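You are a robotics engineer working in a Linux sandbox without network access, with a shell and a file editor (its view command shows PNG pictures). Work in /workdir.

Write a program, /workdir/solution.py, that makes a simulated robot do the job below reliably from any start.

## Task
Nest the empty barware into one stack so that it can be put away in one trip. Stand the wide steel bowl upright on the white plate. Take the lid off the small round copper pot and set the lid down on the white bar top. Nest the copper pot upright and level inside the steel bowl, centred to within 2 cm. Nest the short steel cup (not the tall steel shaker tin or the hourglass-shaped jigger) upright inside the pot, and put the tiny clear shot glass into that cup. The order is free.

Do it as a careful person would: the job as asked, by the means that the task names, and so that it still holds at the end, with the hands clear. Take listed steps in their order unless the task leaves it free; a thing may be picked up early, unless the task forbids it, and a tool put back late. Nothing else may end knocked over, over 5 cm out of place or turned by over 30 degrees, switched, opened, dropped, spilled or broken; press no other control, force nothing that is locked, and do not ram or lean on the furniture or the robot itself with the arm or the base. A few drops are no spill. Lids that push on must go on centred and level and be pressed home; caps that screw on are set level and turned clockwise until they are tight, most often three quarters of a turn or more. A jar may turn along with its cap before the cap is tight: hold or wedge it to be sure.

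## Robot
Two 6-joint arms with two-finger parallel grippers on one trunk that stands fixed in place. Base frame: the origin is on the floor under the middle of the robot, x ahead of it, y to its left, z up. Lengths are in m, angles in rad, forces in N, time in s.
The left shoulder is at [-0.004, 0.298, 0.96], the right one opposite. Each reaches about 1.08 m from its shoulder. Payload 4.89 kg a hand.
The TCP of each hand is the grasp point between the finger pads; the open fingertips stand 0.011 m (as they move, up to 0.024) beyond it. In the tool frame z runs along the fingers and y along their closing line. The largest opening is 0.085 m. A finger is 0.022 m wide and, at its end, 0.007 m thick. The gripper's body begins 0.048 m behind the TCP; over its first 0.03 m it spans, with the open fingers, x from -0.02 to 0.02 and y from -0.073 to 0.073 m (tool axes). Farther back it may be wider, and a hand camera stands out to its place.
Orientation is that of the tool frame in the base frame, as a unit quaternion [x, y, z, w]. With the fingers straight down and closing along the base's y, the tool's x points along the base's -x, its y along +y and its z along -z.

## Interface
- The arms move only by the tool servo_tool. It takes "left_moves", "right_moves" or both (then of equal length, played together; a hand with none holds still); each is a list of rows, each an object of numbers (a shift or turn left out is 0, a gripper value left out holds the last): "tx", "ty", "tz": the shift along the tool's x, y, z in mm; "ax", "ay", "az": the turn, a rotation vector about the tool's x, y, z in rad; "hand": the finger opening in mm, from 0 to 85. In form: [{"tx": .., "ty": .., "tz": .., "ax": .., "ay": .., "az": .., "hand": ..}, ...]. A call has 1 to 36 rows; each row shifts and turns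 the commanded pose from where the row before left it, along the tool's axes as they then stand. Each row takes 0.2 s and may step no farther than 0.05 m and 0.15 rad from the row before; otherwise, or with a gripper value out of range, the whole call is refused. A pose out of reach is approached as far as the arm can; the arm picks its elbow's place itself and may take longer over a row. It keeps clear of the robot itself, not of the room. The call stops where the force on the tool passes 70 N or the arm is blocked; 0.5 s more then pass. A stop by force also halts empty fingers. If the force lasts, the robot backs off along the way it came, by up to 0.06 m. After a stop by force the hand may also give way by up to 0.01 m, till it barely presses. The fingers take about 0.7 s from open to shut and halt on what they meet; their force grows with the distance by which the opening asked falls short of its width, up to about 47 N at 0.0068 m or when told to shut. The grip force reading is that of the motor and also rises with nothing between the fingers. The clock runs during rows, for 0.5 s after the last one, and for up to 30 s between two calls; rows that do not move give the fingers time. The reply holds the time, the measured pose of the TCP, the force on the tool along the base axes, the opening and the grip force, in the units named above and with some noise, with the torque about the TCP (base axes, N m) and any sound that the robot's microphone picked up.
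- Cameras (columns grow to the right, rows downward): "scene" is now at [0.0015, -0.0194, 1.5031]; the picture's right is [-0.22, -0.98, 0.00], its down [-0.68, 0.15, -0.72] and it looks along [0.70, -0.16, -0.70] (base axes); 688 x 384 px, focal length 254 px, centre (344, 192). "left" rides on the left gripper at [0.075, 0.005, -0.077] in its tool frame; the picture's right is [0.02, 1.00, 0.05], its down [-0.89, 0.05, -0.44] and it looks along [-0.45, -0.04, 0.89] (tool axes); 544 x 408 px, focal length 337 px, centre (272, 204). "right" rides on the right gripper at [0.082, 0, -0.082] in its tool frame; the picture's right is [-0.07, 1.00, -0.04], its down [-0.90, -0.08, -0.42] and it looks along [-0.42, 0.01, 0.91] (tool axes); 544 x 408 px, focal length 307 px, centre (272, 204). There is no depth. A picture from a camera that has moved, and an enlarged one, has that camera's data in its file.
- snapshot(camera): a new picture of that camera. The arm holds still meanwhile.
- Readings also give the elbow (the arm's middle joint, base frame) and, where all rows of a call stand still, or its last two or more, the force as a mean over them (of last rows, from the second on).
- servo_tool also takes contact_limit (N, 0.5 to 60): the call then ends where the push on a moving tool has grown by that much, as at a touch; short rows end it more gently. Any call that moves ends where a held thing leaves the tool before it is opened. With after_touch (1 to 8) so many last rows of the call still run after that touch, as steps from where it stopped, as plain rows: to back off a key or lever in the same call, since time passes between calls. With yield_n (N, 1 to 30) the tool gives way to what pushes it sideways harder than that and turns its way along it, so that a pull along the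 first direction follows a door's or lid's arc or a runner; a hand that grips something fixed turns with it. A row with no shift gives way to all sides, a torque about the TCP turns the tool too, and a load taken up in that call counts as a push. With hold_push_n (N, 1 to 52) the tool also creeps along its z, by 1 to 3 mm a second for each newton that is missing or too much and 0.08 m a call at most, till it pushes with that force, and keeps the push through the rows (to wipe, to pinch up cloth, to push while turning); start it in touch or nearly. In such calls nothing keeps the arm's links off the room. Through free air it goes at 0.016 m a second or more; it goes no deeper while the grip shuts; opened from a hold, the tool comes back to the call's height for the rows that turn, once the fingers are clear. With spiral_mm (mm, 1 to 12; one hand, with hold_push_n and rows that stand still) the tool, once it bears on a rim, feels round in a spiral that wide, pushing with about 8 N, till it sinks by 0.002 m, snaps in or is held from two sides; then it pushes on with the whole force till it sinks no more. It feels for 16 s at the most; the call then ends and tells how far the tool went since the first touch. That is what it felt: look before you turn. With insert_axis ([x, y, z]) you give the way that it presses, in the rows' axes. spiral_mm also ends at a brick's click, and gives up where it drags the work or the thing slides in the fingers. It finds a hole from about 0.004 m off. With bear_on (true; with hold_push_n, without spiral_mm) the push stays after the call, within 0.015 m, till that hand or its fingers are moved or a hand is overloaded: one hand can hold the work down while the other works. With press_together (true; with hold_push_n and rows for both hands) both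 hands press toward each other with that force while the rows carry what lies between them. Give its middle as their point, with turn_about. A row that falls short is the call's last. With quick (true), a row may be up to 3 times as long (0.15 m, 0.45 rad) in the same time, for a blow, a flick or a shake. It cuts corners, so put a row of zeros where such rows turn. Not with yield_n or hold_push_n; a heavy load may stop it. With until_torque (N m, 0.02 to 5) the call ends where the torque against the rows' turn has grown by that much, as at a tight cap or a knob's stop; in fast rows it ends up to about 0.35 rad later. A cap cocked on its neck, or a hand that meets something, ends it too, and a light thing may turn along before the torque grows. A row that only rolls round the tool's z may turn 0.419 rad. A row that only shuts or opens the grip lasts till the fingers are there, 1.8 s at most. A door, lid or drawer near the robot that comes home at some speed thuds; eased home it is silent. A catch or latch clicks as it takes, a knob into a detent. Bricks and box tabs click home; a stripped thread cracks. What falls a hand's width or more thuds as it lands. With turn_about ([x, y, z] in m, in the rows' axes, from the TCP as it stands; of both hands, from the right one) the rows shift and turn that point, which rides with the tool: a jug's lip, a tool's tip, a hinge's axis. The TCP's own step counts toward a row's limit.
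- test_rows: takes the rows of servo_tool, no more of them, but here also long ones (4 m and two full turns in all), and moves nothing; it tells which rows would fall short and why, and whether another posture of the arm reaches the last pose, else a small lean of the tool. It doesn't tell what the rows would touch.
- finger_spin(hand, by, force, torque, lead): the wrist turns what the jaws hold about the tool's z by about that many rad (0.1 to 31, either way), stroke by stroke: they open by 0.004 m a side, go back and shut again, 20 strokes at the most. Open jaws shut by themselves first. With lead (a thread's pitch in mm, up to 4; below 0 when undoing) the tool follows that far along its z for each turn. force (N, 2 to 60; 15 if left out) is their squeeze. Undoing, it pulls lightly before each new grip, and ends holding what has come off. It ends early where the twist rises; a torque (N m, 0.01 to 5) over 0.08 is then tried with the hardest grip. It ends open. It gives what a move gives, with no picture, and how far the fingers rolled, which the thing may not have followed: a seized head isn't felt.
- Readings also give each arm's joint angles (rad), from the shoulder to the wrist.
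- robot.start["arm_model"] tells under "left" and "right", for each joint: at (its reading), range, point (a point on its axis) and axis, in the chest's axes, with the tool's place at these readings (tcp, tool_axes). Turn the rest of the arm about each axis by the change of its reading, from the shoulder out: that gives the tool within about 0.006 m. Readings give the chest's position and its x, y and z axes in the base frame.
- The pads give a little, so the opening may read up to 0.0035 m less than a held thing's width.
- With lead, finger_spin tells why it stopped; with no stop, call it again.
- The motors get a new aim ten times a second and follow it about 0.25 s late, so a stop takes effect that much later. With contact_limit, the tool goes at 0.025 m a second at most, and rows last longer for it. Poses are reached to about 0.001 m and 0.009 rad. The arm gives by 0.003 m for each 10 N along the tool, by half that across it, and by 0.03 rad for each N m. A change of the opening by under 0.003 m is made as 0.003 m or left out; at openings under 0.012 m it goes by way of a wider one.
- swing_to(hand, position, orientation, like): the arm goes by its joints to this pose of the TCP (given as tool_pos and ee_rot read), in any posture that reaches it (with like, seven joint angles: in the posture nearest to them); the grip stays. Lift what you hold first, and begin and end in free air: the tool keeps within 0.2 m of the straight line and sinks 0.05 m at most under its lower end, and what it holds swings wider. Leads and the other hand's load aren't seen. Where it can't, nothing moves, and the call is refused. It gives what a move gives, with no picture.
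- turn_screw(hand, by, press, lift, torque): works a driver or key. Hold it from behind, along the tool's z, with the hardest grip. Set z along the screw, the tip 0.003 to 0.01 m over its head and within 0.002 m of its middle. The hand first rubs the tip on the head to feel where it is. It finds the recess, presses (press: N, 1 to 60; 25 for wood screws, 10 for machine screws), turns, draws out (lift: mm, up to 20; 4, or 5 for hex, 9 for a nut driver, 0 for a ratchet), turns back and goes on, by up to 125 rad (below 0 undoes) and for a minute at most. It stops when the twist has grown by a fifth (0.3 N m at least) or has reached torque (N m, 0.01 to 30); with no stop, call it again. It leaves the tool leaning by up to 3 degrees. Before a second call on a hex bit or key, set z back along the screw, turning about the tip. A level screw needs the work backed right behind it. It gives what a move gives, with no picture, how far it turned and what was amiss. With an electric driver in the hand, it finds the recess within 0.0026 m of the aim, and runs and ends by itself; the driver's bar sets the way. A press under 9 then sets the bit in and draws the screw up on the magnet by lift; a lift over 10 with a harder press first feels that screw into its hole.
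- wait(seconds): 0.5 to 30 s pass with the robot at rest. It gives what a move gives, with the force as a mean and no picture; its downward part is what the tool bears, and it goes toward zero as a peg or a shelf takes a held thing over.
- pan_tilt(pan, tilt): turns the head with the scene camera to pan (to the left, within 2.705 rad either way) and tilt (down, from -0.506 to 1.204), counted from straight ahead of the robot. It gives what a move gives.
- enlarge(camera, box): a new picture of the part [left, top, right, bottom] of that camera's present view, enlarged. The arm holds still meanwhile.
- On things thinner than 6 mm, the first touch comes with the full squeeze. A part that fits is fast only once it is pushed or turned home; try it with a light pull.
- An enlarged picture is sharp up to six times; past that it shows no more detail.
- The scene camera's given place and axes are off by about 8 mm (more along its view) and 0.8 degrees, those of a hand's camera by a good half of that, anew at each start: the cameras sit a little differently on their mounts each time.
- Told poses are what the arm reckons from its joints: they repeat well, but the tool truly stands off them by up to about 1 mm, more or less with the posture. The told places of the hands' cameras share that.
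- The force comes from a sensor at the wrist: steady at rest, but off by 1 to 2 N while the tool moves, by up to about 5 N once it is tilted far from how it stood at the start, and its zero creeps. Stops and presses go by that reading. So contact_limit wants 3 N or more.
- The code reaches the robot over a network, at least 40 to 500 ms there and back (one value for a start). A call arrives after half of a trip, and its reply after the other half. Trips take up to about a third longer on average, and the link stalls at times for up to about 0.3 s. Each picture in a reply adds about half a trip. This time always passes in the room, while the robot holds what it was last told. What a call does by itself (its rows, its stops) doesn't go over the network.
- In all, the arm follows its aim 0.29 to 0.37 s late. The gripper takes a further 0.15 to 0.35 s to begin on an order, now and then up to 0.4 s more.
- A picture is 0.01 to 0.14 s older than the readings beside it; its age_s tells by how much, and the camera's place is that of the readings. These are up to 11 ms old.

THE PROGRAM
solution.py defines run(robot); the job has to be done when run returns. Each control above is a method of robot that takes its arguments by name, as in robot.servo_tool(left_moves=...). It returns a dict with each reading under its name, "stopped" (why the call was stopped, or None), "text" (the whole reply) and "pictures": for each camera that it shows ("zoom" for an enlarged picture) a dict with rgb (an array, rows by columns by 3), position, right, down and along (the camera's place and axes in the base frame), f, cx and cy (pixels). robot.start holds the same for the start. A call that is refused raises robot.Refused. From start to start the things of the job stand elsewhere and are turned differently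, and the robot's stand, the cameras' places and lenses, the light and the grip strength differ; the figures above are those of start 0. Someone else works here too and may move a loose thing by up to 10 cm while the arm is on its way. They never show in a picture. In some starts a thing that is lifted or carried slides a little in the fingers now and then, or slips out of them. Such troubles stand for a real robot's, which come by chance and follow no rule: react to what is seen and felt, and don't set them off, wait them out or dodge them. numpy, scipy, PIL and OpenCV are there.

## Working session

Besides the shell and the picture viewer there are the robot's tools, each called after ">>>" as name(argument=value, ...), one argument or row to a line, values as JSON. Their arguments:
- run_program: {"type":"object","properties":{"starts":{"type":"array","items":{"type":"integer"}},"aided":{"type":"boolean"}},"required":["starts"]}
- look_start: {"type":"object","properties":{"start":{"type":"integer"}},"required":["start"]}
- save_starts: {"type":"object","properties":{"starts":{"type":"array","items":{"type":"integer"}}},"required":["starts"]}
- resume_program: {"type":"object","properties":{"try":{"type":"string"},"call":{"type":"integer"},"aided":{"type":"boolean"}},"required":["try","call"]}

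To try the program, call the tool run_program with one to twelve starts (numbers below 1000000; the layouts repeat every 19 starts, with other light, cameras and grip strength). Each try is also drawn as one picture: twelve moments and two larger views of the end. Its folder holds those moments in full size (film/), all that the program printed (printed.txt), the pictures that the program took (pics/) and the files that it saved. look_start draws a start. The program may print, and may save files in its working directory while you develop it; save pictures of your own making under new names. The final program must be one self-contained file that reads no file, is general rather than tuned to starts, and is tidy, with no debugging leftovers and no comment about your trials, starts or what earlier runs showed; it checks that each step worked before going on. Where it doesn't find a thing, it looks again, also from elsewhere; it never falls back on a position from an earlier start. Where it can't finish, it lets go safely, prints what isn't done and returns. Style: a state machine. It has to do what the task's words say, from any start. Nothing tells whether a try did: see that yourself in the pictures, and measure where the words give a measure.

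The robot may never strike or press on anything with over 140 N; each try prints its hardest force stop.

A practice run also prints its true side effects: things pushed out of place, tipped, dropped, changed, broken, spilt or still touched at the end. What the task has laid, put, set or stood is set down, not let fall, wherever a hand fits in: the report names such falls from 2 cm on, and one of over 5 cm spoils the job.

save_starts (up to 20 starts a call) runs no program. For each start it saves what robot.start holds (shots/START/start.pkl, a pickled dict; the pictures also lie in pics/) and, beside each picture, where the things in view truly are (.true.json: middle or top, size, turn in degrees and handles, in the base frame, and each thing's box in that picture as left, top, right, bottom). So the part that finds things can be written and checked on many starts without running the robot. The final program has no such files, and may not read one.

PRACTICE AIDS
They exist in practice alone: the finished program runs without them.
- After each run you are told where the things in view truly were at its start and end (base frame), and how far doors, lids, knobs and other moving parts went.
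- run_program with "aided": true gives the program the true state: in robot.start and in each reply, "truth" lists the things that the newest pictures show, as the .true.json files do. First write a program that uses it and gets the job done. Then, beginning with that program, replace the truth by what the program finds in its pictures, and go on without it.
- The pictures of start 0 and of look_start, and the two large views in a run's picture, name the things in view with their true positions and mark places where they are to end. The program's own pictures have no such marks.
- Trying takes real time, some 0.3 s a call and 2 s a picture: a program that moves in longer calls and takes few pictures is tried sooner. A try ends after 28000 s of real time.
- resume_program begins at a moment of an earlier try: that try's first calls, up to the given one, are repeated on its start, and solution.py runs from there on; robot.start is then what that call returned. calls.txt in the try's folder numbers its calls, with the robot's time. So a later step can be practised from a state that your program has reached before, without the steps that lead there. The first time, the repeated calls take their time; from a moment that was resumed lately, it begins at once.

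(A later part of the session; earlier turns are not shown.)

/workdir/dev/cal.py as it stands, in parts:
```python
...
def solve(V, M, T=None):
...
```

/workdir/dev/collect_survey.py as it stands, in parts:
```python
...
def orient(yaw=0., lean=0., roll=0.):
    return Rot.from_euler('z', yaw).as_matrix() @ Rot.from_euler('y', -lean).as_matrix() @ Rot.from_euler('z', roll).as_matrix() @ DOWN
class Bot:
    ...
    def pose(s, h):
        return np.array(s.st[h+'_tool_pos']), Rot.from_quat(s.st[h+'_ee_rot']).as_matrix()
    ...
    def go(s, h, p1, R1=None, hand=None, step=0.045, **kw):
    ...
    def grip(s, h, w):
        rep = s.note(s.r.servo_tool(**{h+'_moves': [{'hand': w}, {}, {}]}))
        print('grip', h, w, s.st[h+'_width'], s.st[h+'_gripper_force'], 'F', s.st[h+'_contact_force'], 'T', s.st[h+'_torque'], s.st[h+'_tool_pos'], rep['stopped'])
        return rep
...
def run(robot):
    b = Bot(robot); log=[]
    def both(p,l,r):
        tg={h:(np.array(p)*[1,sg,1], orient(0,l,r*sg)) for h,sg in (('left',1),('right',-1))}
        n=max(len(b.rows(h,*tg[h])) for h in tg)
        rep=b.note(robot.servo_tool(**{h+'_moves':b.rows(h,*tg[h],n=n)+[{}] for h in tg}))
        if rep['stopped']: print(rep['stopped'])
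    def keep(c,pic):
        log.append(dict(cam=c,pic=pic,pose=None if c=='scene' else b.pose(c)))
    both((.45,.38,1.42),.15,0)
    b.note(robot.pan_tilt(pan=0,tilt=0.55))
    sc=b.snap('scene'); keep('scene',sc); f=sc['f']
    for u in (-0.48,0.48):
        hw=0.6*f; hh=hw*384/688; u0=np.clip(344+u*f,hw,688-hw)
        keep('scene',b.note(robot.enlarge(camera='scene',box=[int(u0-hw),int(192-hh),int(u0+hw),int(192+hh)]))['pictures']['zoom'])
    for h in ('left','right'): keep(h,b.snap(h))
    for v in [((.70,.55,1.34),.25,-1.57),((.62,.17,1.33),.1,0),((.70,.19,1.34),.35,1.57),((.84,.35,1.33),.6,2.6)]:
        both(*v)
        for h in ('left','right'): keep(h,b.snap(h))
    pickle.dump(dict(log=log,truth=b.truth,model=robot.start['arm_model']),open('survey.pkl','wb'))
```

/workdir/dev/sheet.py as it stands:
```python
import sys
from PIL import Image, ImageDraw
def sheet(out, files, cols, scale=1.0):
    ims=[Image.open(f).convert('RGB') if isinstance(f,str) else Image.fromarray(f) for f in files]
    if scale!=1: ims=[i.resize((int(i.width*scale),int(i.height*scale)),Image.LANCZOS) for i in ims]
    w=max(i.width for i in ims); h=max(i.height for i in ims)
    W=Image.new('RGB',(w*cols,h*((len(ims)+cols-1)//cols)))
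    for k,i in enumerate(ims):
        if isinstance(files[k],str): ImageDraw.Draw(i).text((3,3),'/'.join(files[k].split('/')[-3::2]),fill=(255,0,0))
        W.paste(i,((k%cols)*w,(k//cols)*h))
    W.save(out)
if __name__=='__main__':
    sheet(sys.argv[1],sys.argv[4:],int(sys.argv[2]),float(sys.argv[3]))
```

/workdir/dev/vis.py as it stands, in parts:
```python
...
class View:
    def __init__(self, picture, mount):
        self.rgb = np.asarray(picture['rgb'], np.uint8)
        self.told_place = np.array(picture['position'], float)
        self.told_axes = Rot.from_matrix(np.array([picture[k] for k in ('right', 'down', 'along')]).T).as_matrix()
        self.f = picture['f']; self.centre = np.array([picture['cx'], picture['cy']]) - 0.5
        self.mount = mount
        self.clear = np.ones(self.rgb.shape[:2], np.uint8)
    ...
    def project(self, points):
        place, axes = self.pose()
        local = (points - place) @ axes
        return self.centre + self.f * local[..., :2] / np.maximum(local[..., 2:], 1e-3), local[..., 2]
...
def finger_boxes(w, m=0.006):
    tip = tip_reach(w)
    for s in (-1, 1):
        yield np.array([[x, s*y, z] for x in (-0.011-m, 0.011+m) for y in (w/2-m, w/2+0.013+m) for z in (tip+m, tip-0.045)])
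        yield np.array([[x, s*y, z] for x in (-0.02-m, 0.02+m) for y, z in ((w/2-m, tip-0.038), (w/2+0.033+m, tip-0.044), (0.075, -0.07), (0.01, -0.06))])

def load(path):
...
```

```bash
cd /workdir; mkdir -p data; for s in $(seq 0 11); do ln -sf ../runs/006_start$s/survey.pkl data/$s.pkl; done; for s in $(seq 12 18); do ln -sf ../runs/008_start$s/survey.pkl data/$s.pkl; done; python3 - <<'E'
import pickle, numpy as np, cv2, sys
sys.path.insert(0,'dev')
from sheet import sheet
ims=[]
for s in range(19):
    d=pickle.load(open(f'data/{s}.pkl','rb')); T=d['truth']; zt=T['white bar top']['top'][2]
    if s==0:
        for n,t in T.items(): print(n,{k:v for k,v in t.items() if k in('centre','top','size','foot_top_z')})
    im=np.full((270,400,3),255,np.uint8); px=lambda c:(int(200-c[1]*260),int(270-(c[0]-0.35)*260))
    for n,t in T.items():
        if 'centre' in t and not n.endswith(('cap','stopper','cube')):
            task=n in('steel ice bowl','side plate','copper lid','copper pot','steel julep cup','shot glass')
            h=t['foot_top_z'][1]-zt
            cv2.circle(im,px(t['centre']),int(max(t['size'][:2])*130),(0,120,0) if task else (255,0,0) if h>.2 else (0,0,255),1)
            if not task: cv2.putText(im,f'{h*100:.0f}',(px(t['centre'])[0]-7,px(t['centre'])[1]+4),0,0.35,(0,0,0))
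    cv2.putText(im,str(s),(5,15),0,0.5,(0,0,0)); cv2.rectangle(im,(0,0),(399,269),(0,0,0))
    for sg in (1,-1): cv2.circle(im,px((0.06,0.42*sg)),int(.883*260),(200,200,200))
    ims.append(im)
sheet('pics/a.png',ims,4)
E
```

```text
steel ice bowl {'centre': [0.764, -0.332, 0.944], 'size': [0.168, 0.168, 0.09], 'foot_top_z': [0.898, 0.989]}
side plate {'centre': [0.743, -0.055, 0.908], 'size': [0.2, 0.197, 0.02], 'foot_top_z': [0.898, 0.918]}
copper lid {'centre': [0.798, 0.171, 0.981], 'size': [0.109, 0.109, 0.031], 'foot_top_z': [0.965, 0.996]}
white bar top {'top': [0.875, -0.206, 0.898], 'size': [2.12, 0.692]}
copper pot {'centre': [0.798, 0.171, 0.934], 'size': [0.112, 0.109, 0.072], 'foot_top_z': [0.898, 0.97]}
steel julep cup {'centre': [0.571, -0.267, 0.952], 'size': [0.083, 0.083, 0.108], 'foot_top_z': [0.898, 1.006]}
shot glass {'centre': [0.621, 0.084, 0.928], 'size': [0.05, 0.049, 0.06], 'foot_top_z': [0.898, 0.958]}
orange curacao bottle cap {'centre': [0.635, 0.236, 1.14], 'size': [0.03, 0.03, 0.017], 'foot_top_z': [1.132, 1.148]}
orange curacao bottle {'centre': [0.635, 0.236, 1.022], 'size': [0.078, 0.067, 0.247], 'foot_top_z': [0.898, 1.145]}
walnut amaro bottle cap {'centre': [0.746, -0.54, 1.19], 'size': [0.032, 0.031, 0.034], 'foot_top_z': [1.173, 1.207]}
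ice bowl {'top': [0.764, -0.332, 0.902], 'size': [0.105, 0.105]}
walnut amaro bottle {'centre': [0.746, -0.54, 1.051], 'size': [0.079, 0.079, 0.305], 'foot_top_z': [0.898, 1.203]}
aged rum bottle cap {'centre': [0.868, 0.358, 1.118], 'size': [0.032, 0.031, 0.026], 'foot_top_z': [1.104, 1.131]}
apricot brandy bottle stopper {'centre': [1.054, 0.441, 1.088], 'size': [0.035, 0.035, 0.026], 'foot_top_z': [1.075, 1.101]}
aged rum bottle {'centre': [0.868, 0.358, 1.013], 'size': [0.107, 0.073, 0.229], 'foot_top_z': [0.898, 1.127]}
dry gin bottle stopper {'centre': [1.096, 0.322, 1.104], 'size': [0.035, 0.035, 0.032], 'foot_top_z': [1.088, 1.12]}
ice cube {'centre': [1.02, -0.225, 1.004], 'size': [0.029, 0.029, 0.027], 'foot_top_z': [0.983, 1.025]}
stemmed cocktail glass {'centre': [1.02, -0.226, 0.972], 'size': [0.073, 0.071, 0.148], 'foot_top_z': [0.898, 1.046]}
```

View /workdir/pics/a.png

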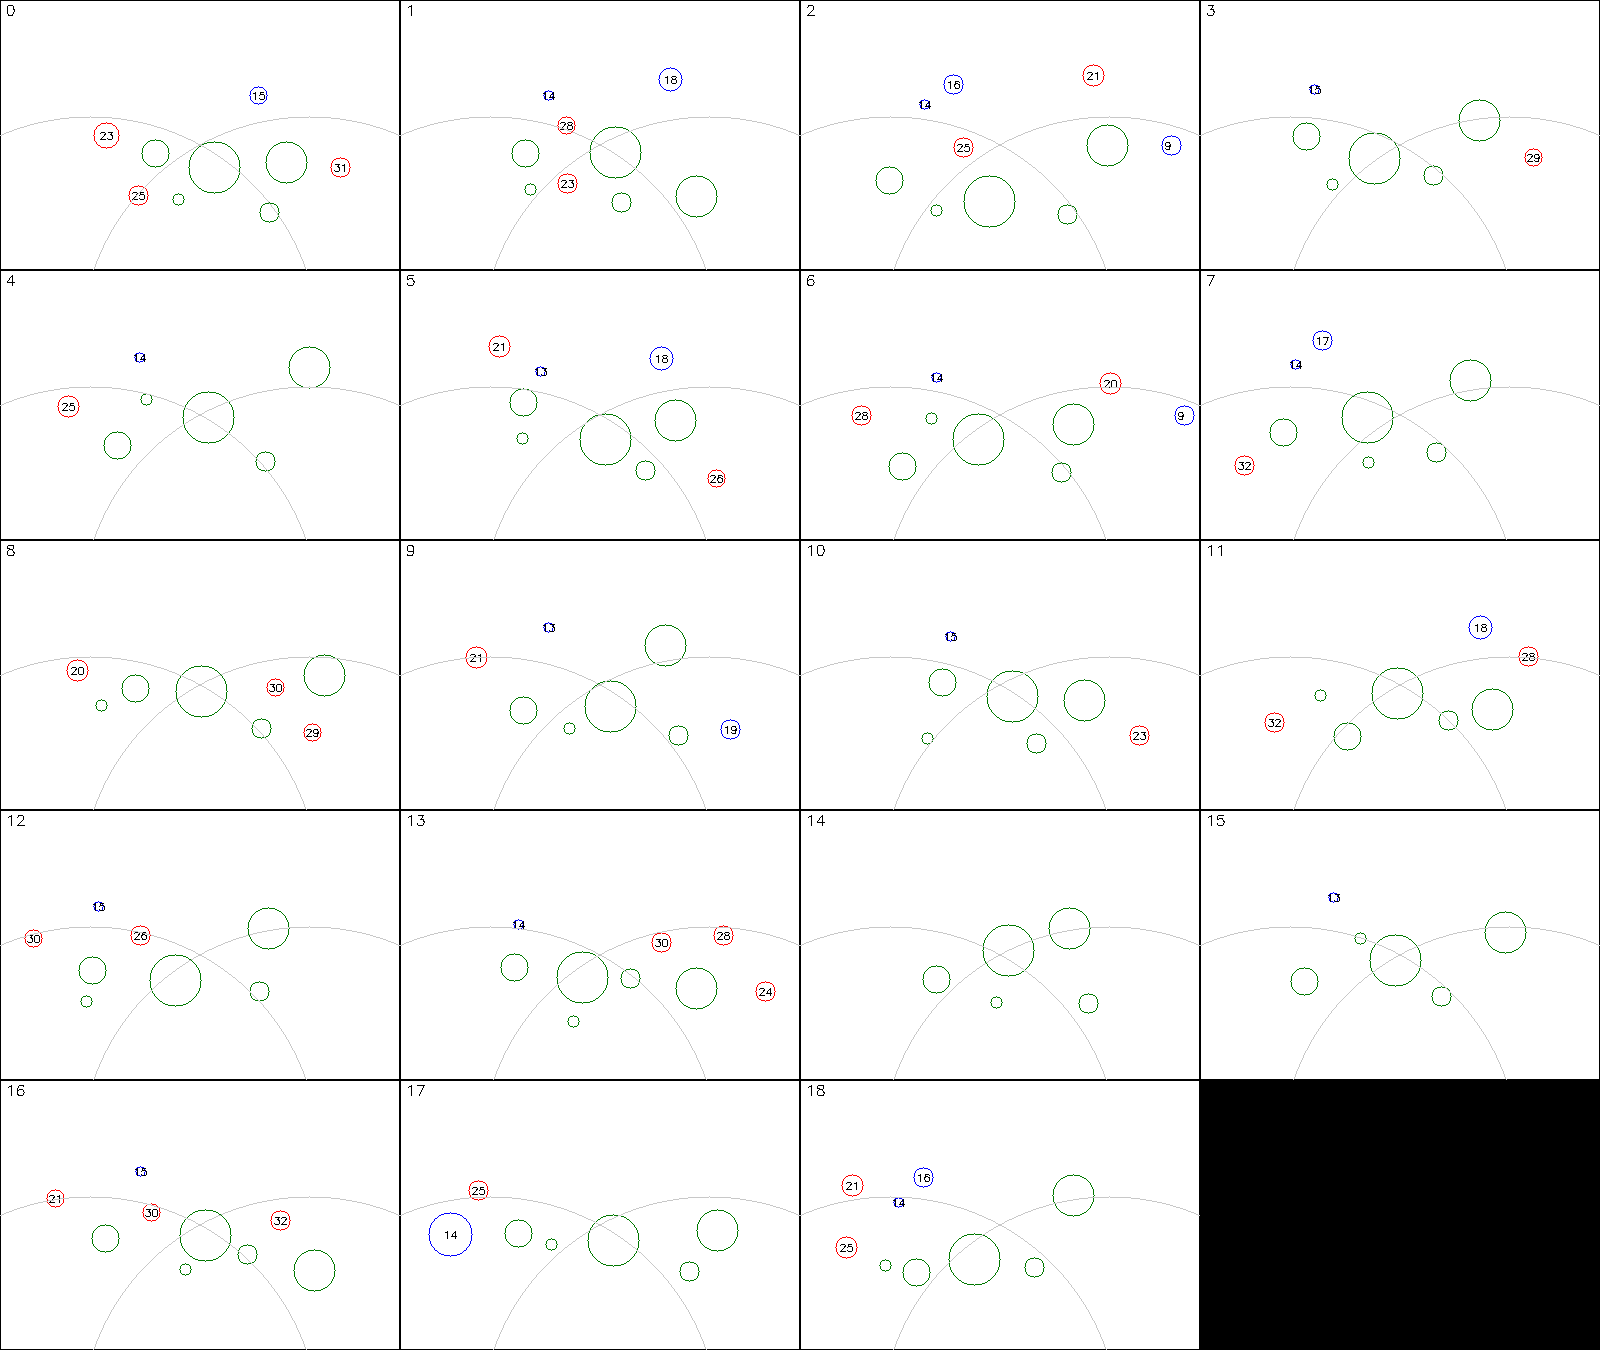

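```bash
cd /workdir; for s in 173 230 192; do tail -1 runs/007_start$s/calls.txt | cut -c1-100; done
```

```text
63 127.1 s servo_tool
63 121.5 s servo_tool
67 124.8 s servo_tool
```

```bash
cd /workdir; python3 - <<'E'
s=open('dev/collect_survey.py').read()
s=s.replace("    both((.45,.38,1.42),.15,0)\n","    for h in ('left','right'):\n        p=b.pose(h)[0]\n        if p[2]<1.3: b.go(h,[min(p[0],0.62),p[1]+0.05,1.3],orient(0,0.1))\n        b.grip(h,85)\n    both((.45,.38,1.42),.15,0)\n",1)
open('solution.py','w').write(s); open('dev/collect_resume.py','w').write(s)
E
```

```text
(no output)
```

>>> resume_program(
  try="007_start173",
  call=63,
  aided=true,
)

```text
start 173: the program ran to its end; ended at 154 s after 21 calls; force stops 0; side effects: none; picture: runs/009_start173/film.png
truly, at the start (base frame, m): steel ice bowl middle [0.827, -0.412, 0.943], turned 119.0 degrees; side plate middle [0.615, 0.041, 0.908], turned 92.0 degrees; copper lid middle [0.694, 0.425, 0.98], turned -13.0 degrees; white bar top top [0.892, -0.089, 0.898], turned -93.0 degrees; copper pot middle [0.694, 0.425, 0.934], turned -13.0 degrees; steel julep cup middle [0.565, -0.261, 0.952], turned -108.0 degrees; shot glass middle [0.58, 0.244, 0.928], turned 27.0 degrees; orange curacao bottle cap middle [0.82, 0.14, 1.14], turned 110.0 degrees; orange curacao bottle middle [0.82, 0.14, 1.021], turned 110.0 degrees
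truly, at the end (base frame, m): steel ice bowl middle [0.615, 0.041, 0.95], turned 124.0 degrees; side plate middle [0.615, 0.041, 0.908], turned 92.0 degrees; copper lid middle [0.694, 0.576, 0.913], turned -13.0 degrees; white bar top top [0.892, -0.089, 0.898], turned -93.0 degrees; copper pot middle [0.617, 0.042, 0.944], turned -13.0 degrees; steel julep cup middle [0.618, 0.042, 0.966], turned -110.0 degrees; shot glass middle [0.576, 0.33, 0.919], turned 4.0 degrees; orange curacao bottle cap middle [0.82, 0.14, 1.14], turned 110.0 degrees; honey liqueur bottle stopper middle [1.097, -0.36, 1.109], turned -91.0 degrees; dry gin bottle stopper middle [1.078, 0.452, 1.104], turned -93.0 degrees; steel jigger middle [0.986, 0.292, 0.979], turned -93.0 degrees; apricot brandy bottle stopper middle [1.049, 0.588, 1.088], turned -47.0 degrees; orange curacao bottle middle [0.82, 0.14, 1.021], turned 110.0 degrees; honey liqueur bottle middle [1.097, -0.36, 1.002], turned -91.0 degrees; dry gin bottle middle [1.078, 0.452, 1.001], turned -93.0 degrees; mixing glass middle [1.064, 0.178, 0.99], turned -93.0 degrees
grip left 85 0.0851 0.1 F [-0.4, 0.4, 0.0] T [-0.05, -0.06, -0.01] [0.4493, 0.3793, 1.3507] None
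grip right 85 0.0851 0.1 F [0.1, -0.3, -0.2] T [0.06, 0.02, 0.01] [0.4495, -0.3794, 1.3492] None
```

>>> resume_program(
  try="007_start230",
  call=63,
  aided=true,
)

```text
start 230: the program ran to its end; ended at 145 s after 21 calls; force stops 0; side effects: none; picture: runs/010_start230/film.png
truly, at the start (base frame, m): steel ice bowl middle [0.827, -0.412, 0.943], turned 119.0 degrees; side plate middle [0.615, 0.041, 0.908], turned 92.0 degrees; copper lid middle [0.694, 0.425, 0.98], turned -13.0 degrees; white bar top top [0.892, -0.089, 0.898], turned -93.0 degrees; copper pot middle [0.694, 0.425, 0.934], turned -13.0 degrees; steel julep cup middle [0.565, -0.261, 0.952], turned -108.0 degrees; shot glass middle [0.58, 0.244, 0.928], turned 27.0 degrees; orange curacao bottle cap middle [0.82, 0.14, 1.14], turned 110.0 degrees; orange curacao bottle middle [0.82, 0.14, 1.021], turned 110.0 degrees
truly, at the end (base frame, m): steel ice bowl middle [0.617, 0.04, 0.95], turned 124.0 degrees; side plate middle [0.617, 0.04, 0.908], turned 92.0 degrees; copper lid middle [0.694, 0.575, 0.913], turned -13.0 degrees; white bar top top [0.892, -0.089, 0.898], turned -93.0 degrees; copper pot middle [0.617, 0.042, 0.944], turned -17.0 degrees; steel julep cup middle [0.617, 0.042, 0.966], turned -108.0 degrees; shot glass middle [0.577, 0.345, 0.919], turned 6.0 degrees; orange curacao bottle cap middle [0.82, 0.14, 1.14], turned 110.0 degrees; honey liqueur bottle stopper middle [1.097, -0.36, 1.109], turned -91.0 degrees; dry gin bottle stopper middle [1.078, 0.452, 1.104], turned -93.0 degrees; steel jigger middle [0.986, 0.292, 0.979], turned -93.0 degrees; apricot brandy bottle stopper middle [1.049, 0.588, 1.088], turned -47.0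 degrees; orange curacao bottle middle [0.82, 0.14, 1.021], turned 110.0 degrees; honey liqueur bottle middle [1.097, -0.36, 1.002], turned -91.0 degrees
grip left 85 0.0851 0.2 F [-0.2, 0.0, -0.3] T [-0.01, -0.05, -0.04] [0.4494, 0.3786, 1.3501] None
grip right 85 0.0851 0.0 F [0.7, 0.1, 0.5] T [-0.01, 0.1, 0.0] [0.4486, -0.3796, 1.3485] None
```

>>> resume_program(
  try="007_start192",
  call=67,
  aided=true,
)

```text
start 192: the program ran to its end; ended at 149 s after 21 calls; force stops 0; side effects: julep cup tipped; picture: runs/011_start192/film.png
truly, at the start (base frame, m): steel ice bowl middle [0.827, -0.412, 0.943], turned 119.0 degrees; side plate middle [0.615, 0.041, 0.908], turned 92.0 degrees; copper lid middle [0.694, 0.425, 0.98], turned -13.0 degrees; white bar top top [0.892, -0.089, 0.898], turned -93.0 degrees; copper pot middle [0.694, 0.425, 0.934], turned -13.0 degrees; steel julep cup middle [0.565, -0.261, 0.952], turned -108.0 degrees; shot glass middle [0.58, 0.244, 0.928], turned 27.0 degrees
truly, at the end (base frame, m): steel ice bowl middle [0.617, 0.038, 0.952], turned 123.0 degrees; side plate middle [0.615, 0.041, 0.908], turned 92.0 degrees; copper lid middle [0.694, 0.577, 0.913], turned -13.0 degrees; white bar top top [0.892, -0.089, 0.898], turned -93.0 degrees; copper pot middle [0.617, 0.041, 0.946], turned -15.0 degrees; steel julep cup middle [0.924, -0.392, 0.936], turned 122.0 degrees; shot glass middle [0.779, 0.04, 0.919], turned -1.0 degrees; orange curacao bottle cap middle [0.82, 0.14, 1.14], turned 110.0 degrees; honey liqueur bottle stopper middle [1.097, -0.36, 1.109], turned -91.0 degrees; dry gin bottle stopper middle [1.078, 0.452, 1.104], turned -93.0 degrees; steel jigger middle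 [0.986, 0.292, 0.979], turned -93.0 degrees; apricot brandy bottle stopper middle [1.049, 0.588, 1.088], turned -47.0 degrees; orange curacao bottle middle [0.82, 0.14, 1.021], turned 110.0 degrees; honey liqueur bottle middle [1.097, -0.36, 1.002], turned -91.0 degrees
grip left 85 0.0851 0.0 F [0.2, 0.2, 0.2] T [-0.02, 0.02, -0.01] [0.451, 0.3818, 1.3487] None
grip right 85 0.0851 0.1 F [-0.1, 0.3, 0.0] T [-0.05, -0.02, -0.01] [0.4511, -0.3804, 1.3487] None
```

```bash
cd /workdir; ln -sf ../runs/009_start173/survey.pkl data/lie173.pkl; ln -sf ../runs/010_start230/survey.pkl data/lie230.pkl; ln -sf ../runs/011_start192/survey.pkl data/lie192.pkl; cd dev; python3 - <<'E'
from vis import *
from sheet import sheet
ims=[]
for f,n,half in (('lie173','shot glass',.06),('lie230','shot glass',.06),('lie192','shot glass',.06),('lie192','steel julep cup',.1)):
    V,M,T=load(f'../data/{f}.pkl'); c=np.array(T[n]['centre']); k=0
    print({k:v for k,v in T[n].items() if k!='box'})
    for v in V:
        uv,d=v.project(c); h,w=v.rgb.shape[:2]
        if d>0 and 10<uv[0]<w-10 and 10<uv[1]<h-10 and k<7:
            r=v.f*half/d; s=100/r
            ims.append(cv2.warpAffine(v.rgb,np.array([[s,0,100-s*uv[0]],[0,s,100-s*uv[1]]]),(200,200),flags=cv2.INTER_CUBIC)); k+=1
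    ims+=[np.zeros((200,200,3),np.uint8)]*(7-k)
sheet('../pics/a.png',ims,7)
E
```

```text
{'name': 'shot glass', 'centre': [0.576, 0.33, 0.919], 'size': [0.05, 0.049, 0.06], 'yaw': 4.0, 'tilt': 83, 'foot_top_z': [0.883, 0.955]}
{'name': 'shot glass', 'centre': [0.577, 0.345, 0.919], 'size': [0.05, 0.049, 0.06], 'yaw': 6.0, 'tilt': 83, 'foot_top_z': [0.884, 0.954]}
{'name': 'shot glass', 'centre': [0.779, 0.04, 0.919], 'size': [0.05, 0.049, 0.06], 'yaw': -1.0, 'tilt': 83, 'foot_top_z': [0.881, 0.957]}
{'name': 'steel julep cup', 'centre': [0.924, -0.392, 0.936], 'size': [0.083, 0.083, 0.108], 'yaw': 122.0, 'tilt': 87, 'foot_top_z': [0.885, 0.988]}
```

View /workdir/pics/a.png

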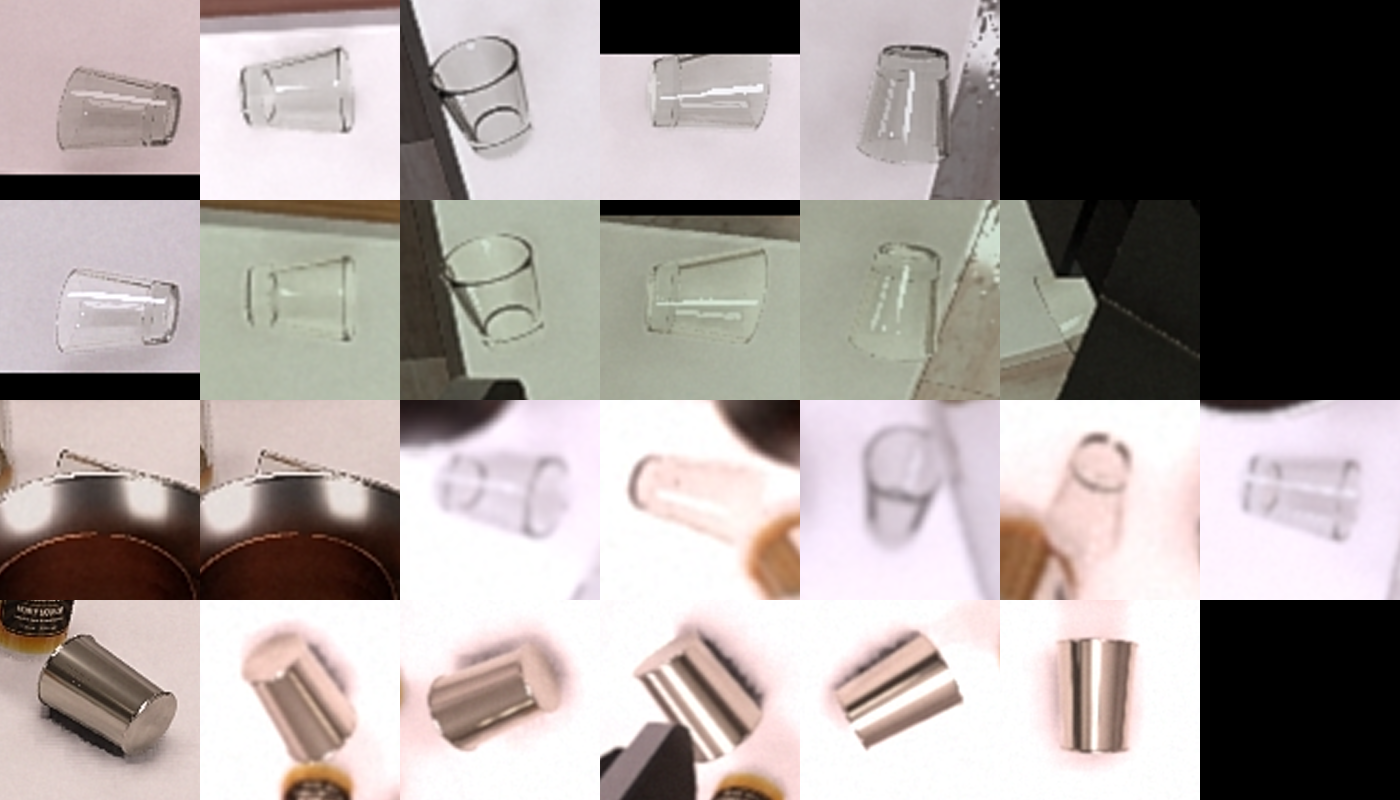

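```bash
cd /workdir; mkdir -p dev/src; cat > dev/src/p1_base.py <<'E'
"""Nest the barware: bowl on the plate, lid off the pot, pot in the bowl, cup in the pot, glass in the cup.

Every piece is round, so it is found by fitting its rim to the edges in several pictures. The same
fit corrects the cameras' mounts and gives the height of the bar top; all else that stands there goes
into a height map. Pieces are pinched by their wall (the lid by its knob), carried low and set down by
touch. The state machine is the class Job at the end of the file.
"""
from dataclasses import dataclass, field, replace
from enum import Enum, auto
from itertools import product

import cv2
import numpy as np
from scipy import ndimage, sparse
from scipy.optimize import least_squares
from scipy.sparse.csgraph import dijkstra
from scipy.spatial.transform import Rotation

UP = np.array([0.0, 0.0, 1.0])
FINGERS_DOWN = np.diag([-1.0, 1.0, -1.0])


# ---------------------------------------------------------------- geometry

def norm(vectors):
    return np.sqrt((vectors * vectors).sum(-1))


def unit(vectors):
    return vectors / np.maximum(norm(vectors), 1e-12)[..., None]


def turn(axis, angle=1.0):
    """Rotation matrices about the axes by the angles; leading dimensions are broadcast."""
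    vectors = np.asarray(axis, float) * np.asarray(angle, float)[..., None]
    return Rotation.from_rotvec(vectors.reshape(-1, 3)).as_matrix().reshape(vectors.shape + (3,))


def apply(matrices, vectors):
    return (matrices @ vectors[..., None])[..., 0]


def attitude(yaw=0.0, lean=0.0, roll=0.0):
    """Tool axes with the fingers down, then leaning ahead in the direction yaw."""
    return turn(UP, yaw) @ turn([0, -1, 0], lean) @ turn(UP, roll) @ FINGERS_DOWN


def fingertip(width):
    """How far the fingertips stand beyond the TCP at this opening."""
    return np.sqrt(0.0575 ** 2 - (width / 2 - 0.0057) ** 2) - 0.033


def disc(radius):
    return cv2.getStructuringElement(cv2.MORPH_ELLIPSE, (2 * radius + 1, 2 * radius + 1))


# ---------------------------------------------------------------- the pieces

@dataclass(frozen=True)
class Kind:
    """Nominal measures of a piece; its true rim is measured in the pictures."""
    name: str
    radius: float           # of the rim
    height: float           # of the rim above the foot
    foot: float             # radius of the foot
    floor: float = 0.004    # by how much it raises what stands in it
    flare: float = 0.0      # outward lean of the wall at the rim
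    inset: float = 0.0      # middle of the wall, inward from the rim as seen
    bite: float = 0.028     # how far below the top the fingertips hold it
    opening: float = 0.024  # of the fingers as they come down on it
    knob: float = 0.0       # top of the knob above the rim


PLATE = Kind('white plate', 0.0995, 0.0186, 0.065, floor=0.006)
BOWL = Kind('steel bowl', 0.083, 0.090, 0.060, flare=0.17, inset=0.0013, opening=0.030)
LID = Kind('copper lid', 0.054, 0.009, 0.054, bite=0.009, opening=0.030, knob=0.022)
POT = Kind('copper pot', 0.051, 0.072, 0.055, flare=-0.07, inset=-0.0005, opening=0.022)
CUP = Kind('steel cup', 0.040, 0.1065, 0.0355, flare=0.075, inset=0.0015, opening=0.022)
GLASS = Kind('shot glass', 0.0237, 0.0605, 0.0175, flare=0.115, inset=0.0022, bite=0.013, opening=0.022)
STACK = (PLATE, BOWL, POT, CUP, GLASS)
LID_SEAT = 0.0045  # the lid's rim above the rim of the pot that it covers


@dataclass
class Piece:
    """A piece at some place: the centre and radius of its rim, and the way its mouth points."""
    kind: Kind
    centre: np.ndarray
    radius: float
    axis: np.ndarray = field(default_factory=UP.copy)

    @classmethod
    def standing(cls, kind, place, level):
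        return cls(kind, np.r_[place[:2], level + kind.height], kind.radius)

    @classmethod
    def on_its_side(cls, kind, place, level, heading):
        rise = np.arctan2(kind.radius - kind.foot, kind.height)
        axis = turn(UP, heading) @ [np.cos(rise), 0, np.sin(rise)]
        return cls(kind, np.r_[place[:2], level + kind.radius + 0.001], kind.radius, axis)

    @property
    def lying(self):
        return self.axis[2] < 0.75

    @property
    def middle(self):
        return self.centre - self.axis * self.kind.height / 2

    @property
    def frame(self):
        """Axes with z along the mouth; of a lying piece, y is level and x points down."""
        y = unit(np.cross(UP, self.axis) if self.lying else np.cross(self.axis, [1, 0, 0]))
        return np.array([np.cross(y, self.axis), y, self.axis]).T

    def circles(self):
        return (self.centre, self.radius), (self.centre - self.kind.height * self.axis, self.kind.foot)

    def spokes(self, count):
        angles = (np.arange(count) + 0.5) * 2 * np.pi / count
        return np.stack([np.cos(angles), np.sin(angles)], 1) @ self.frame[:, :2].T

    def hull(self):
        spokes = self.spokes(12)
        return np.concatenate([centre + radius * spokes for centre, radius in self.circles()])

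    def outline(self, eye):
        """Points and tangents of the edges to fit: the rim, and of a lying piece its foot and sides too."""
        spokes = self.spokes(60)
        around = np.roll(spokes, -15, 0)
        rim, foot = (centre + radius * spokes for centre, radius in self.circles())
        if not self.lying:
            return rim, around
        facing = ((eye - rim) * spokes).sum(1) > 0
        mouth_seen = (eye - self.middle) @ self.axis > 0
        parts = [(points[seen], around[seen])
                 for points, seen in ((rim, facing | mouth_seen), (foot, facing | ~mouth_seen))]
        flank = unit(np.cross(self.axis, eye - self.centre))
        for side in (flank, -flank) if facing.any() else ():
            top, bottom = (centre + radius * side for centre, radius in self.circles())
            parts.append((np.linspace(top, bottom, 24), np.tile(unit(top - bottom), (24, 1))))
        return tuple(np.concatenate(part) for part in zip(*parts))

    def shifted(self, shift):
        return replace(self, centre=self.centre + shift)

    def apart(self, other):
        """Level distance between the middles of two pieces."""
        return norm((self.middle - other.middle)[:2])


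E
cat > dev/src/p3_vision.py <<'E'
# ---------------------------------------------------------------- pictures

class Mount:
    """How a camera sits off its told place: a shift and a turn in its own axes."""

    def __init__(self, shift, angle):
        self.error = np.zeros(6)
        self.spread = np.array([shift, shift, 2 * shift, angle, angle, angle])


class View:
    """One picture with its edges; `covers` are sets of points whose hulls hide the scene."""

    def __init__(self, picture, mount, covers=()):
        self.told_place, self.told_axes = camera_pose(picture)
        self.mount = mount
        self.f = picture['f']
        self.middle = np.array([picture['cx'], picture['cy']]) - 0.5
        self.image = cv2.GaussianBlur(np.asarray(picture['rgb'], np.float32), (0, 0), 1.0)
        self.clear = np.ones(self.image.shape[:2], np.uint8)
        for points in covers:
            pixels, depth = self.project(points)
            if depth.min() > 0.005:
                cv2.fillConvexPoly(self.clear, cv2.convexHull(pixels.astype(np.int32)), 0)
        colours = self.image[::3, ::3].reshape(-1, 3)
        self.white = np.median(colours[colours.sum(1) >= np.percentile(colours.sum(1), 78)], 0) + 1
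        self.find_edges()

    def pose(self):
        error = self.mount.error
        return self.told_place + self.told_axes @ error[:3], self.told_axes @ cv2.Rodrigues(error[3:])[0]

    def project(self, points):
        place, axes = self.pose()
        local = (points - place) @ axes
        return self.middle + self.f * local[..., :2] / np.maximum(local[..., 2:], 1e-3), local[..., 2]

    def lookup(self, image, points):
        """The image's values where the points show; zero outside the picture."""
        pixels, depth = self.project(points)
        u, v = np.moveaxis(np.rint(pixels).astype(int), -1, 0)
        rows, columns = self.clear.shape
        values = image[np.clip(v, 0, rows - 1), np.clip(u, 0, columns - 1)]
        values[(depth < 0.01) | (u < 2) | (u >= columns - 2) | (v < 2) | (v >= rows - 2)] = 0
        return values

    def pixel(self, point):
        """What a pixel spans at that point."""
        return norm(point - self.told_place) / self.f

    def find_edges(self):
        """Each edge pixel becomes a ray and the normal of the plane through the camera and the edge."""
        layers = self.image @ np.float32([[0.33, 0.4], [0.34, -0.2], [0.33, -0.2]])
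        du, dv = (cv2.Scharr(layers, cv2.CV_32F, *order) / 32 for order in ((1, 0), (0, 1)))
        steeper = np.hypot(du, dv).argmax(-1)[..., None]
        du, dv = (np.take_along_axis(d, steeper, -1)[..., 0] for d in (du, dv))
        self.slope = np.hypot(du, dv)
        grain = np.percentile(np.append(self.slope[layers[..., 0] < 245], 0), 15)
        faint = np.clip(2.5 * grain, 1.0, 3.0)
        edges = cv2.Canny((du * 64).astype(np.int16), (dv * 64).astype(np.int16),
                          64 * faint, 115 * faint, L2gradient=True)
        v, u = np.nonzero(np.pad((edges * self.clear)[3:-3, 3:-3], 3))
        normal = unit(np.stack([du[v, u], dv[v, u]], 1))
        before, at, after = (ndimage.map_coordinates(self.slope, [v + k * normal[:, 1], u + k * normal[:, 0]], order=1)
                             for k in (-1, 0, 1))
        peak = np.clip(0.5 * (before - after) / np.minimum(before - 2 * at + after, -1e-6), -0.6, 0.6)
        xy = (np.stack([u, v], 1) + peak[:, None] * normal - self.middle) / self.f
        self.rays = unit(np.c_[xy, np.ones(len(xy))])
        self.normals = unit(np.c_[normal, -(normal * xy).sum(1)])
        self.strength = at / (at + 2 * faint)

    def trace(self, piece, slack=0.0):
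        """Edges along the piece's outline: outline index, weight, gap, and in camera axes its way and point."""
        place, axes = self.pose()
        points, tangents = piece.outline(place)
        points = (points - place) @ axes
        band = 0.0022 + 1.2 * self.pixel(piece.centre) + slack
        sights, distance = unit(points), norm(points)
        toward = unit(sights.mean(0))
        cone = np.arccos(min((sights @ toward).min(), 1)) + band / distance.min()
        edge = np.nonzero(self.rays @ toward > np.cos(cone))[0]
        index = (self.rays[edge] @ sights.T).argmax(1)
        miss = (self.rays[edge] - sights[index]) * distance[index, None]
        near = norm(miss) < band + 0.06 * piece.radius
        edge, index = edge[near], index[near]
        across = unit(np.cross(points, tangents @ axes))[index]
        gap = (miss[near] * across).sum(1)
        askew = 1 - (across * self.normals[edge]).sum(1) ** 2
        weight = self.strength[edge] * np.clip(1 - (gap / band) ** 2, 0, 1) ** 2 * np.clip(1 - askew / 0.1, 0, 1)
        return index, weight, gap, across, points[index]

    def support(self, piece, slack=0.0):
        """The share of the piece's outline that edges bear out."""
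        seen = self.lookup(self.clear, piece.outline(self.pose()[0])[0]) > 0
        if seen.mean() < 0.2:
            return 0.0
        index, weight, *_ = self.trace(piece, slack)
        best = np.zeros(len(seen))
        np.maximum.at(best, index, weight)
        return np.minimum(best / 0.55, 1)[seen].sum() / max(seen.sum(), 0.55 * len(seen))

    def colour_suits(self, piece):
        """Whether the inside of the rim looks like that kind of piece when it is empty."""
        points = piece.centre + piece.radius * np.concatenate([part * piece.spokes(16) for part in (0.35, 0.6, 0.8)])
        points = points[self.lookup(self.clear, points) > 0]
        if not len(points):
            return False
        colour = self.lookup(self.image, points) / self.white
        copper = ((colour[:, 0] - colour[:, 1]) / (colour.sum(1) + 0.15) > 0.09).mean()
        tinted = (tint(colour) > 0.12).mean()
        dark, dim = ((colour.mean(1) < level).mean() for level in (0.45, 0.68))
        return {PLATE: tinted < 0.3 and dark < 0.25, BOWL: tinted < 0.3 and dim > 0.2,
                LID: copper > 0.5, POT: copper > 0.4,
                CUP: tinted < 0.3 and dark > 0.2, GLASS: tinted < 0.5 and dark < 0.4}[piece.kind]

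    def plain(self):
        """Per pixel: 0 hidden, 1 busy, 2 in a wide even area, 3 in such an area that is white."""
        colour = self.image / self.white
        grey = colour.mean(-1)
        detail = np.abs(grey - cv2.medianBlur(np.clip(grey * 180, 0, 255).astype(np.uint8), 11) / 180)
        busy = (self.slope > 0.018 * self.white.mean()) | (detail > 0.035) | (tint(colour) > 0.055) | (grey < 0.55)
        busy = cv2.morphologyEx(busy.astype(np.uint8), cv2.MORPH_OPEN, np.ones((2, 2), np.uint8))
        areas, _ = ndimage.label(cv2.morphologyEx(busy, cv2.MORPH_CLOSE, disc(9)) == 0)
        size = np.bincount(areas.ravel())
        shade = np.bincount(areas.ravel(), grey.ravel()) / np.maximum(size, 1)
        code = np.where(size > 4000, 2 + (shade > 0.8), 1).astype(np.uint8)
        code[0] = 1
        return cv2.erode(code[areas], disc(2)) * self.clear


def tint(colour):
    return np.ptp(colour, axis=-1) / (colour.sum(-1) + 0.4)


def camera_pose(picture):
    axes = np.array([picture[key] for key in ('right', 'down', 'along')], float).T
    return np.array(picture['position'], float), Rotation.from_matrix(axes).as_matrix()


# ---------------------------------------------------------------- fitting pieces to pictures

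def evidence(views, piece):
    """How well the views agree on the piece; chance edges bear out about half an outline."""
    return sum(max(view.support(piece) - 0.5, 0) for view in views)


def fit(sightings, slacks, freedom, mounts=()):
    """Move each (piece, views) onto its edges, within shrinking slacks; the given mounts are corrected too.

    freedom is how far a piece is likely to be off: level, in height, in radius, in tilt.
    """
    pieces = [piece for piece, _ in sightings]
    first_mount = 7 * len(pieces)
    spread = np.concatenate([np.repeat(freedom, (2, 1, 1, 3))] * len(pieces) + [m.spread for m in mounts])
    total = np.concatenate([np.zeros(first_mount)] + [m.error for m in mounts])
    for slack in slacks:
        stiffness, pull = np.diag(1 / spread ** 2), total / spread ** 2
        for number, piece in enumerate(pieces):
            for view in sightings[number][1]:
                index, weight, gap, across, points = view.trace(piece, slack)
                if len(index) < 5:
                    continue
                weight = weight / (np.bincount(index, weight)[index] + 0.3) / (0.0015 + view.pixel(piece.centre)) ** 2
                place, axes = view.pose()
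                way, spoke = across @ axes.T, points @ axes.T + place - piece.centre
                slopes = -np.hstack([way, (way * unit(spoke)).sum(1)[:, None], np.cross(spoke, way)])
                columns = 7 * number + np.arange(7)
                if view.mount in mounts:
                    slopes = np.hstack([slopes, across, np.cross(points, across)])
                    columns = np.r_[columns, first_mount + 6 * mounts.index(view.mount) + np.arange(6)]
                stiffness[np.ix_(columns, columns)] += slopes.T @ (slopes * weight[:, None])
                pull[columns] += slopes.T @ (gap * weight)
        step = -np.linalg.solve(stiffness, pull)
        total += step
        pieces = [Piece(p.kind, p.centre + d[:3], p.radius + d[3], cv2.Rodrigues(d[4:])[0] @ p.axis)
                  for p, d in zip(pieces, step[:first_mount].reshape(-1, 7))]
        for mount, error in zip(mounts, total[first_mount:].reshape(-1, 6)):
            mount.error = error.copy()
    return pieces


def likely_places(views, guess, span, most):
    """Copies of the guess, shifted level by up to span, to where most edges vote for its circles."""
    cell = 0.001 + 0.025 * guess.radius + 0.001 * guess.lying
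    half = int(span / cell)
    votes = np.zeros((2 * half + 1) ** 2)
    for view in views:
        place, axes = view.pose()
        rays, normals = view.rays @ axes.T, view.normals @ axes.T
        outward = unit(normals - np.outer(normals @ guess.axis, guess.axis))
        for (centre, radius), scale in product(guess.circles()[:1 + guess.lying], (-1.04, -0.96, 0.96, 1.04)):
            spot = centre + scale * radius * outward
            distance = (spot[:, 2] - place[2]) / np.minimum(rays[:, 2], -1e-3)
            cells = np.rint((place + distance[:, None] * rays - spot)[:, :2] / cell).astype(int)
            inside = (np.abs(cells) <= half).all(1)
            np.add.at(votes, (cells[inside] + half) @ [2 * half + 1, 1],
                      (view.strength ** 2 * distance / view.f)[inside])
    votes = votes.reshape(2 * half + 1, -1).astype(np.float32)
    votes = cv2.GaussianBlur(votes, (0, 0), 1.6) - cv2.GaussianBlur(votes, (0, 0), 5)
    i, j = np.nonzero((votes == cv2.dilate(votes, np.ones((5, 5)))) & (votes > 0))
    return [guess.shifted([(i[k] - half) * cell, (j[k] - half) * cell, 0]) for k in np.argsort(-votes[i, j])[:most]]


def first_sightings(views, guess):
    """(view, piece) for each view that shows the piece, found view by view as the mounts are still unknown."""
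    hits = []
    for view in views:
        for piece in likely_places([view], guess, 0.75, 6):
            piece, = fit([(piece, [view])], guess.radius * np.array([0.1, 0.06, 0.03, 0, 0]),
                         (0.02, 1e-5, 0.1 * guess.radius, 1e-5))
            support = view.support(piece)
            if support > 0.68 and abs(piece.radius / guess.radius - 1) < 0.12 and view.colour_suits(piece):
                hits.append((support - 0.55, view, piece))
    hits.sort(key=lambda hit: hit[0])
    groups = [{hit[1]: hit for hit in hits if hit[2].apart(seed) < 0.04}.values() for _, _, seed in hits]
    best = max(groups, key=lambda group: sum(hit[0] for hit in group), default=())
    return [hit[1:] for hit in best] if len(best) >= 2 else []


def reconcile(groups, mounts):
    """One piece for each group of sightings, with the mounts' errors set so that the sightings agree."""
    owner = [number for number, group in enumerate(groups) for _ in group]
    views, sighted = zip(*[sighting for group in groups for sighting in group])
    camera = [mounts.index(view.mount) for view in views]
    places, axes = np.array([v.told_place for v in views]), np.array([v.told_axes.T for v in views])
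    seen = np.array([(piece.centre - view.pose()[0]) @ view.pose()[1] for view, piece in zip(views, sighted)])
    size = np.array([piece.radius for piece in sighted]) / norm(seen)
    spread = np.array([mount.spread for mount in mounts])

    def unpack(x):
        return x[:spread.size].reshape(-1, 6) * spread, x[spread.size:].reshape(-1, 4) / 100

    def misfit(x, tolerance):
        errors, rims = unpack(x)
        errors, rims = errors[camera], rims[owner]
        local = apply(turn(-errors[:, 3:]), apply(axes, rims[:, :3] - places) - errors[:, :3])
        miss = np.c_[local - unit(seen) * norm(local)[:, None], size * norm(local) - rims[:, 3]] / 0.0012
        excess = (norm(miss)[:, None] / tolerance) ** 2 + 1e-9
        return np.r_[(miss * np.sqrt(np.log1p(excess) / excess)).ravel(), x[:spread.size]]

    rims = [np.median([np.r_[piece.centre, piece.radius] for _, piece in group], 0) for group in groups]
    x = np.r_[np.zeros(spread.size), 100 * np.ravel(rims)]
    for tolerance in (8, 2):
        x = least_squares(misfit, x, args=(tolerance,), max_nfev=30).x
    errors, rims = unpack(x)
    for mount, error in zip(mounts, errors):
        mount.error = error
    return [Piece(group[0][1].kind, rim[:3], rim[3]) for group, rim in zip(groups, rims)]


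def find_all(views, mounts):
    """All pieces as they stand at first, with the mounts corrected on the way; None if one isn't seen."""
    levels = {PLATE: 0, BOWL: 0, CUP: 0, GLASS: 0, LID: POT.height + LID_SEAT - LID.height}
    groups = [first_sightings(views, Piece.standing(kind, WORK_MIDDLE, WORK_MIDDLE[2] + level))
              for kind, level in levels.items()]
    if not all(groups):
        return None
    sightings = [(piece, [view for view in views if view.support(piece) > 0.5]) for piece in reconcile(groups, mounts)]
    pieces = {piece.kind: piece for piece in fit(sightings, [0] * 5, (0.05, 0.05, 0.02, 1e-5), mounts)}
    if min(evidence(views, piece) for piece in pieces.values()) < 0.5:
        return None
    lid = pieces[LID]
    pieces[POT] = Piece(POT, lid.centre - LID_SEAT * UP, POT.radius * lid.radius / LID.radius)
    return pieces


def refine(views, piece, freedom):
    """The piece fitted to the views that show it, and the evidence for it."""
    for slacks in ((0.004, 0.003, 0.002), (0.001, 0, 0)):
        showing = [view for view in views if view.support(piece, slacks[0]) > 0.4]
        piece, = fit([(piece, showing)], slacks, freedom)
    return piece, evidence(views, piece)


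def search(views, guesses, span, freedom):
    """The best (piece, evidence) of several poses, each tried within span of its place, best first."""
    places = [piece for guess in guesses for piece in likely_places(views, guess, span, 4)]
    places.sort(key=lambda piece: -sum(max(view.support(piece, 0.002) - 0.4, 0) for view in views))
    return sorted((refine(views, piece, freedom) for piece in places[:12]), key=lambda found: -found[1])


E
cat > dev/build.py <<'E'
import glob
open('/workdir/dev/sol.py','w').write(''.join(open(f).read() for f in sorted(glob.glob('/workdir/dev/src/p*.py'))).rstrip()+'\n')
E
sed -i 's/^FINGERS_DOWN = .*/&\nWORK_MIDDLE = np.array([0.85, 0.0, 0.9])  # roughly the middle of a counter in front of the robot/' dev/src/p1_base.py
cat > dev/off.py <<'E'
import build, pickle, time
from sol import *
from vis import finger_boxes
np.set_printoptions(precision=1, suppress=True, linewidth=200)
NAMES = {PLATE:'side plate', BOWL:'steel ice bowl', LID:'copper lid', POT:'copper pot', CUP:'steel julep cup', GLASS:'shot glass'}
def load(name):
    d = pickle.load(open(f'/workdir/data/{name}.pkl', 'rb'))
    M = dict(scene=Mount(.008, .014), left=Mount(.004, .008), right=Mount(.004, .008))
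    V = [View(e['pic'], M[e['cam']], [] if e['pose'] is None else [e['pose'][0] + b @ e['pose'][1].T for b in finger_boxes(0.085)]) for e in d['log'][1:]]
    return V, list(M.values()), d['truth'], d['model']
E
cat > dev/t2.py <<'E'
from off import *
E=[]; cache={}
for s in range(19):
    V,M,T,_=load(s); t0=time.time(); P=find_all(V,M); zt=T['white bar top']['top'][2]
    if P is None: print(s,'NONE'); continue
    E.append([np.r_[p.centre-[*T[NAMES[k]]['centre'][:2],zt],p.radius]*1000 for k,p in P.items()])
    print(s,f'{time.time()-t0:.1f}s',np.array([evidence(V,p) for p in P.values()]),np.abs(np.array(E[-1])[:,:2]).max().round(1)); cache[s]=(P,[m.error for m in M])
E=np.array(E); print('mean',*E.mean(0)); print('max',*np.abs(E-E.mean(0)).max(0))
pickle.dump(cache,open('cache.pkl','wb'))
E
cd dev; python3 t2.py
```

```text
0 2.0s [4.6 2.7 1.9 3.2 2.6 0. ] 1.3
1 1.8s [3.3 2.3 3.5 1.9 2.2 0. ] 1.5
2 1.8s [4.  2.8 1.9 1.8 2.1 0. ] 1.5
3 1.7s [4.6 3.6 3.2 2.1 1.9 0. ] 1.1
4 1.7s [4.4 2.2 2.3 2.6 2.  0. ] 1.4
5 1.8s [3.4 3.1 2.8 2.5 2.5 0. ] 1.0
6 1.8s [3.6 3.5 2.1 2.5 1.8 0. ] 0.8
7 1.7s [4.7 2.7 2.6 3.  2.4 0. ] 1.5
8 1.7s [4.  2.1 2.  2.5 2.3 0. ] 2.6
9 1.7s [3.8 3.2 2.2 3.4 2.  0. ] 0.6
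10 1.7s [3.3 2.9 2.5 1.9 2.6 0. ] 1.8
11 1.8s [4.3 2.7 2.7 1.9 2.6 0.1] 0.9
12 1.7s [3.9 3.6 2.3 1.9 2.3 0. ] 1.8
13 1.8s [4.2 2.4 3.8 3.2 2.2 0. ] 2.0
14 1.7s [2.9 3.9 2.3 2.8 2.4 0. ] 0.8
15 1.8s [2.9 2.6 2.5 2.2 2.2 0. ] 1.1
16 2.1s [3.2 2.3 2.6 2.3 2.3 0. ] 1.5
17 2.0s [3.1 2.8 2.4 3.2 2.9 0. ] 1.0
18 1.8s [3.  3.2 3.2 2.6 1.9 0. ] 1.0
mean [ 0.4  0.1 18.8 99.6] [ 0.2 -0.  90.3 83. ] [  0.1  -0.  106.3  39.6] [ 0.2  0.4 60.8 23.8] [ 0.3  0.4 76.7 54. ] [ 0.3  0.4 72.2 51. ]
max [1.2 1.2 2.2 0.4] [1.6 2.  2.9 0.6] [1.1 1.5 1.9 0.4] [1.6 1.4 2.  1.9] [1.9 2.1 2.3 0.2] [1.9 2.1 2.3 0.2]
```

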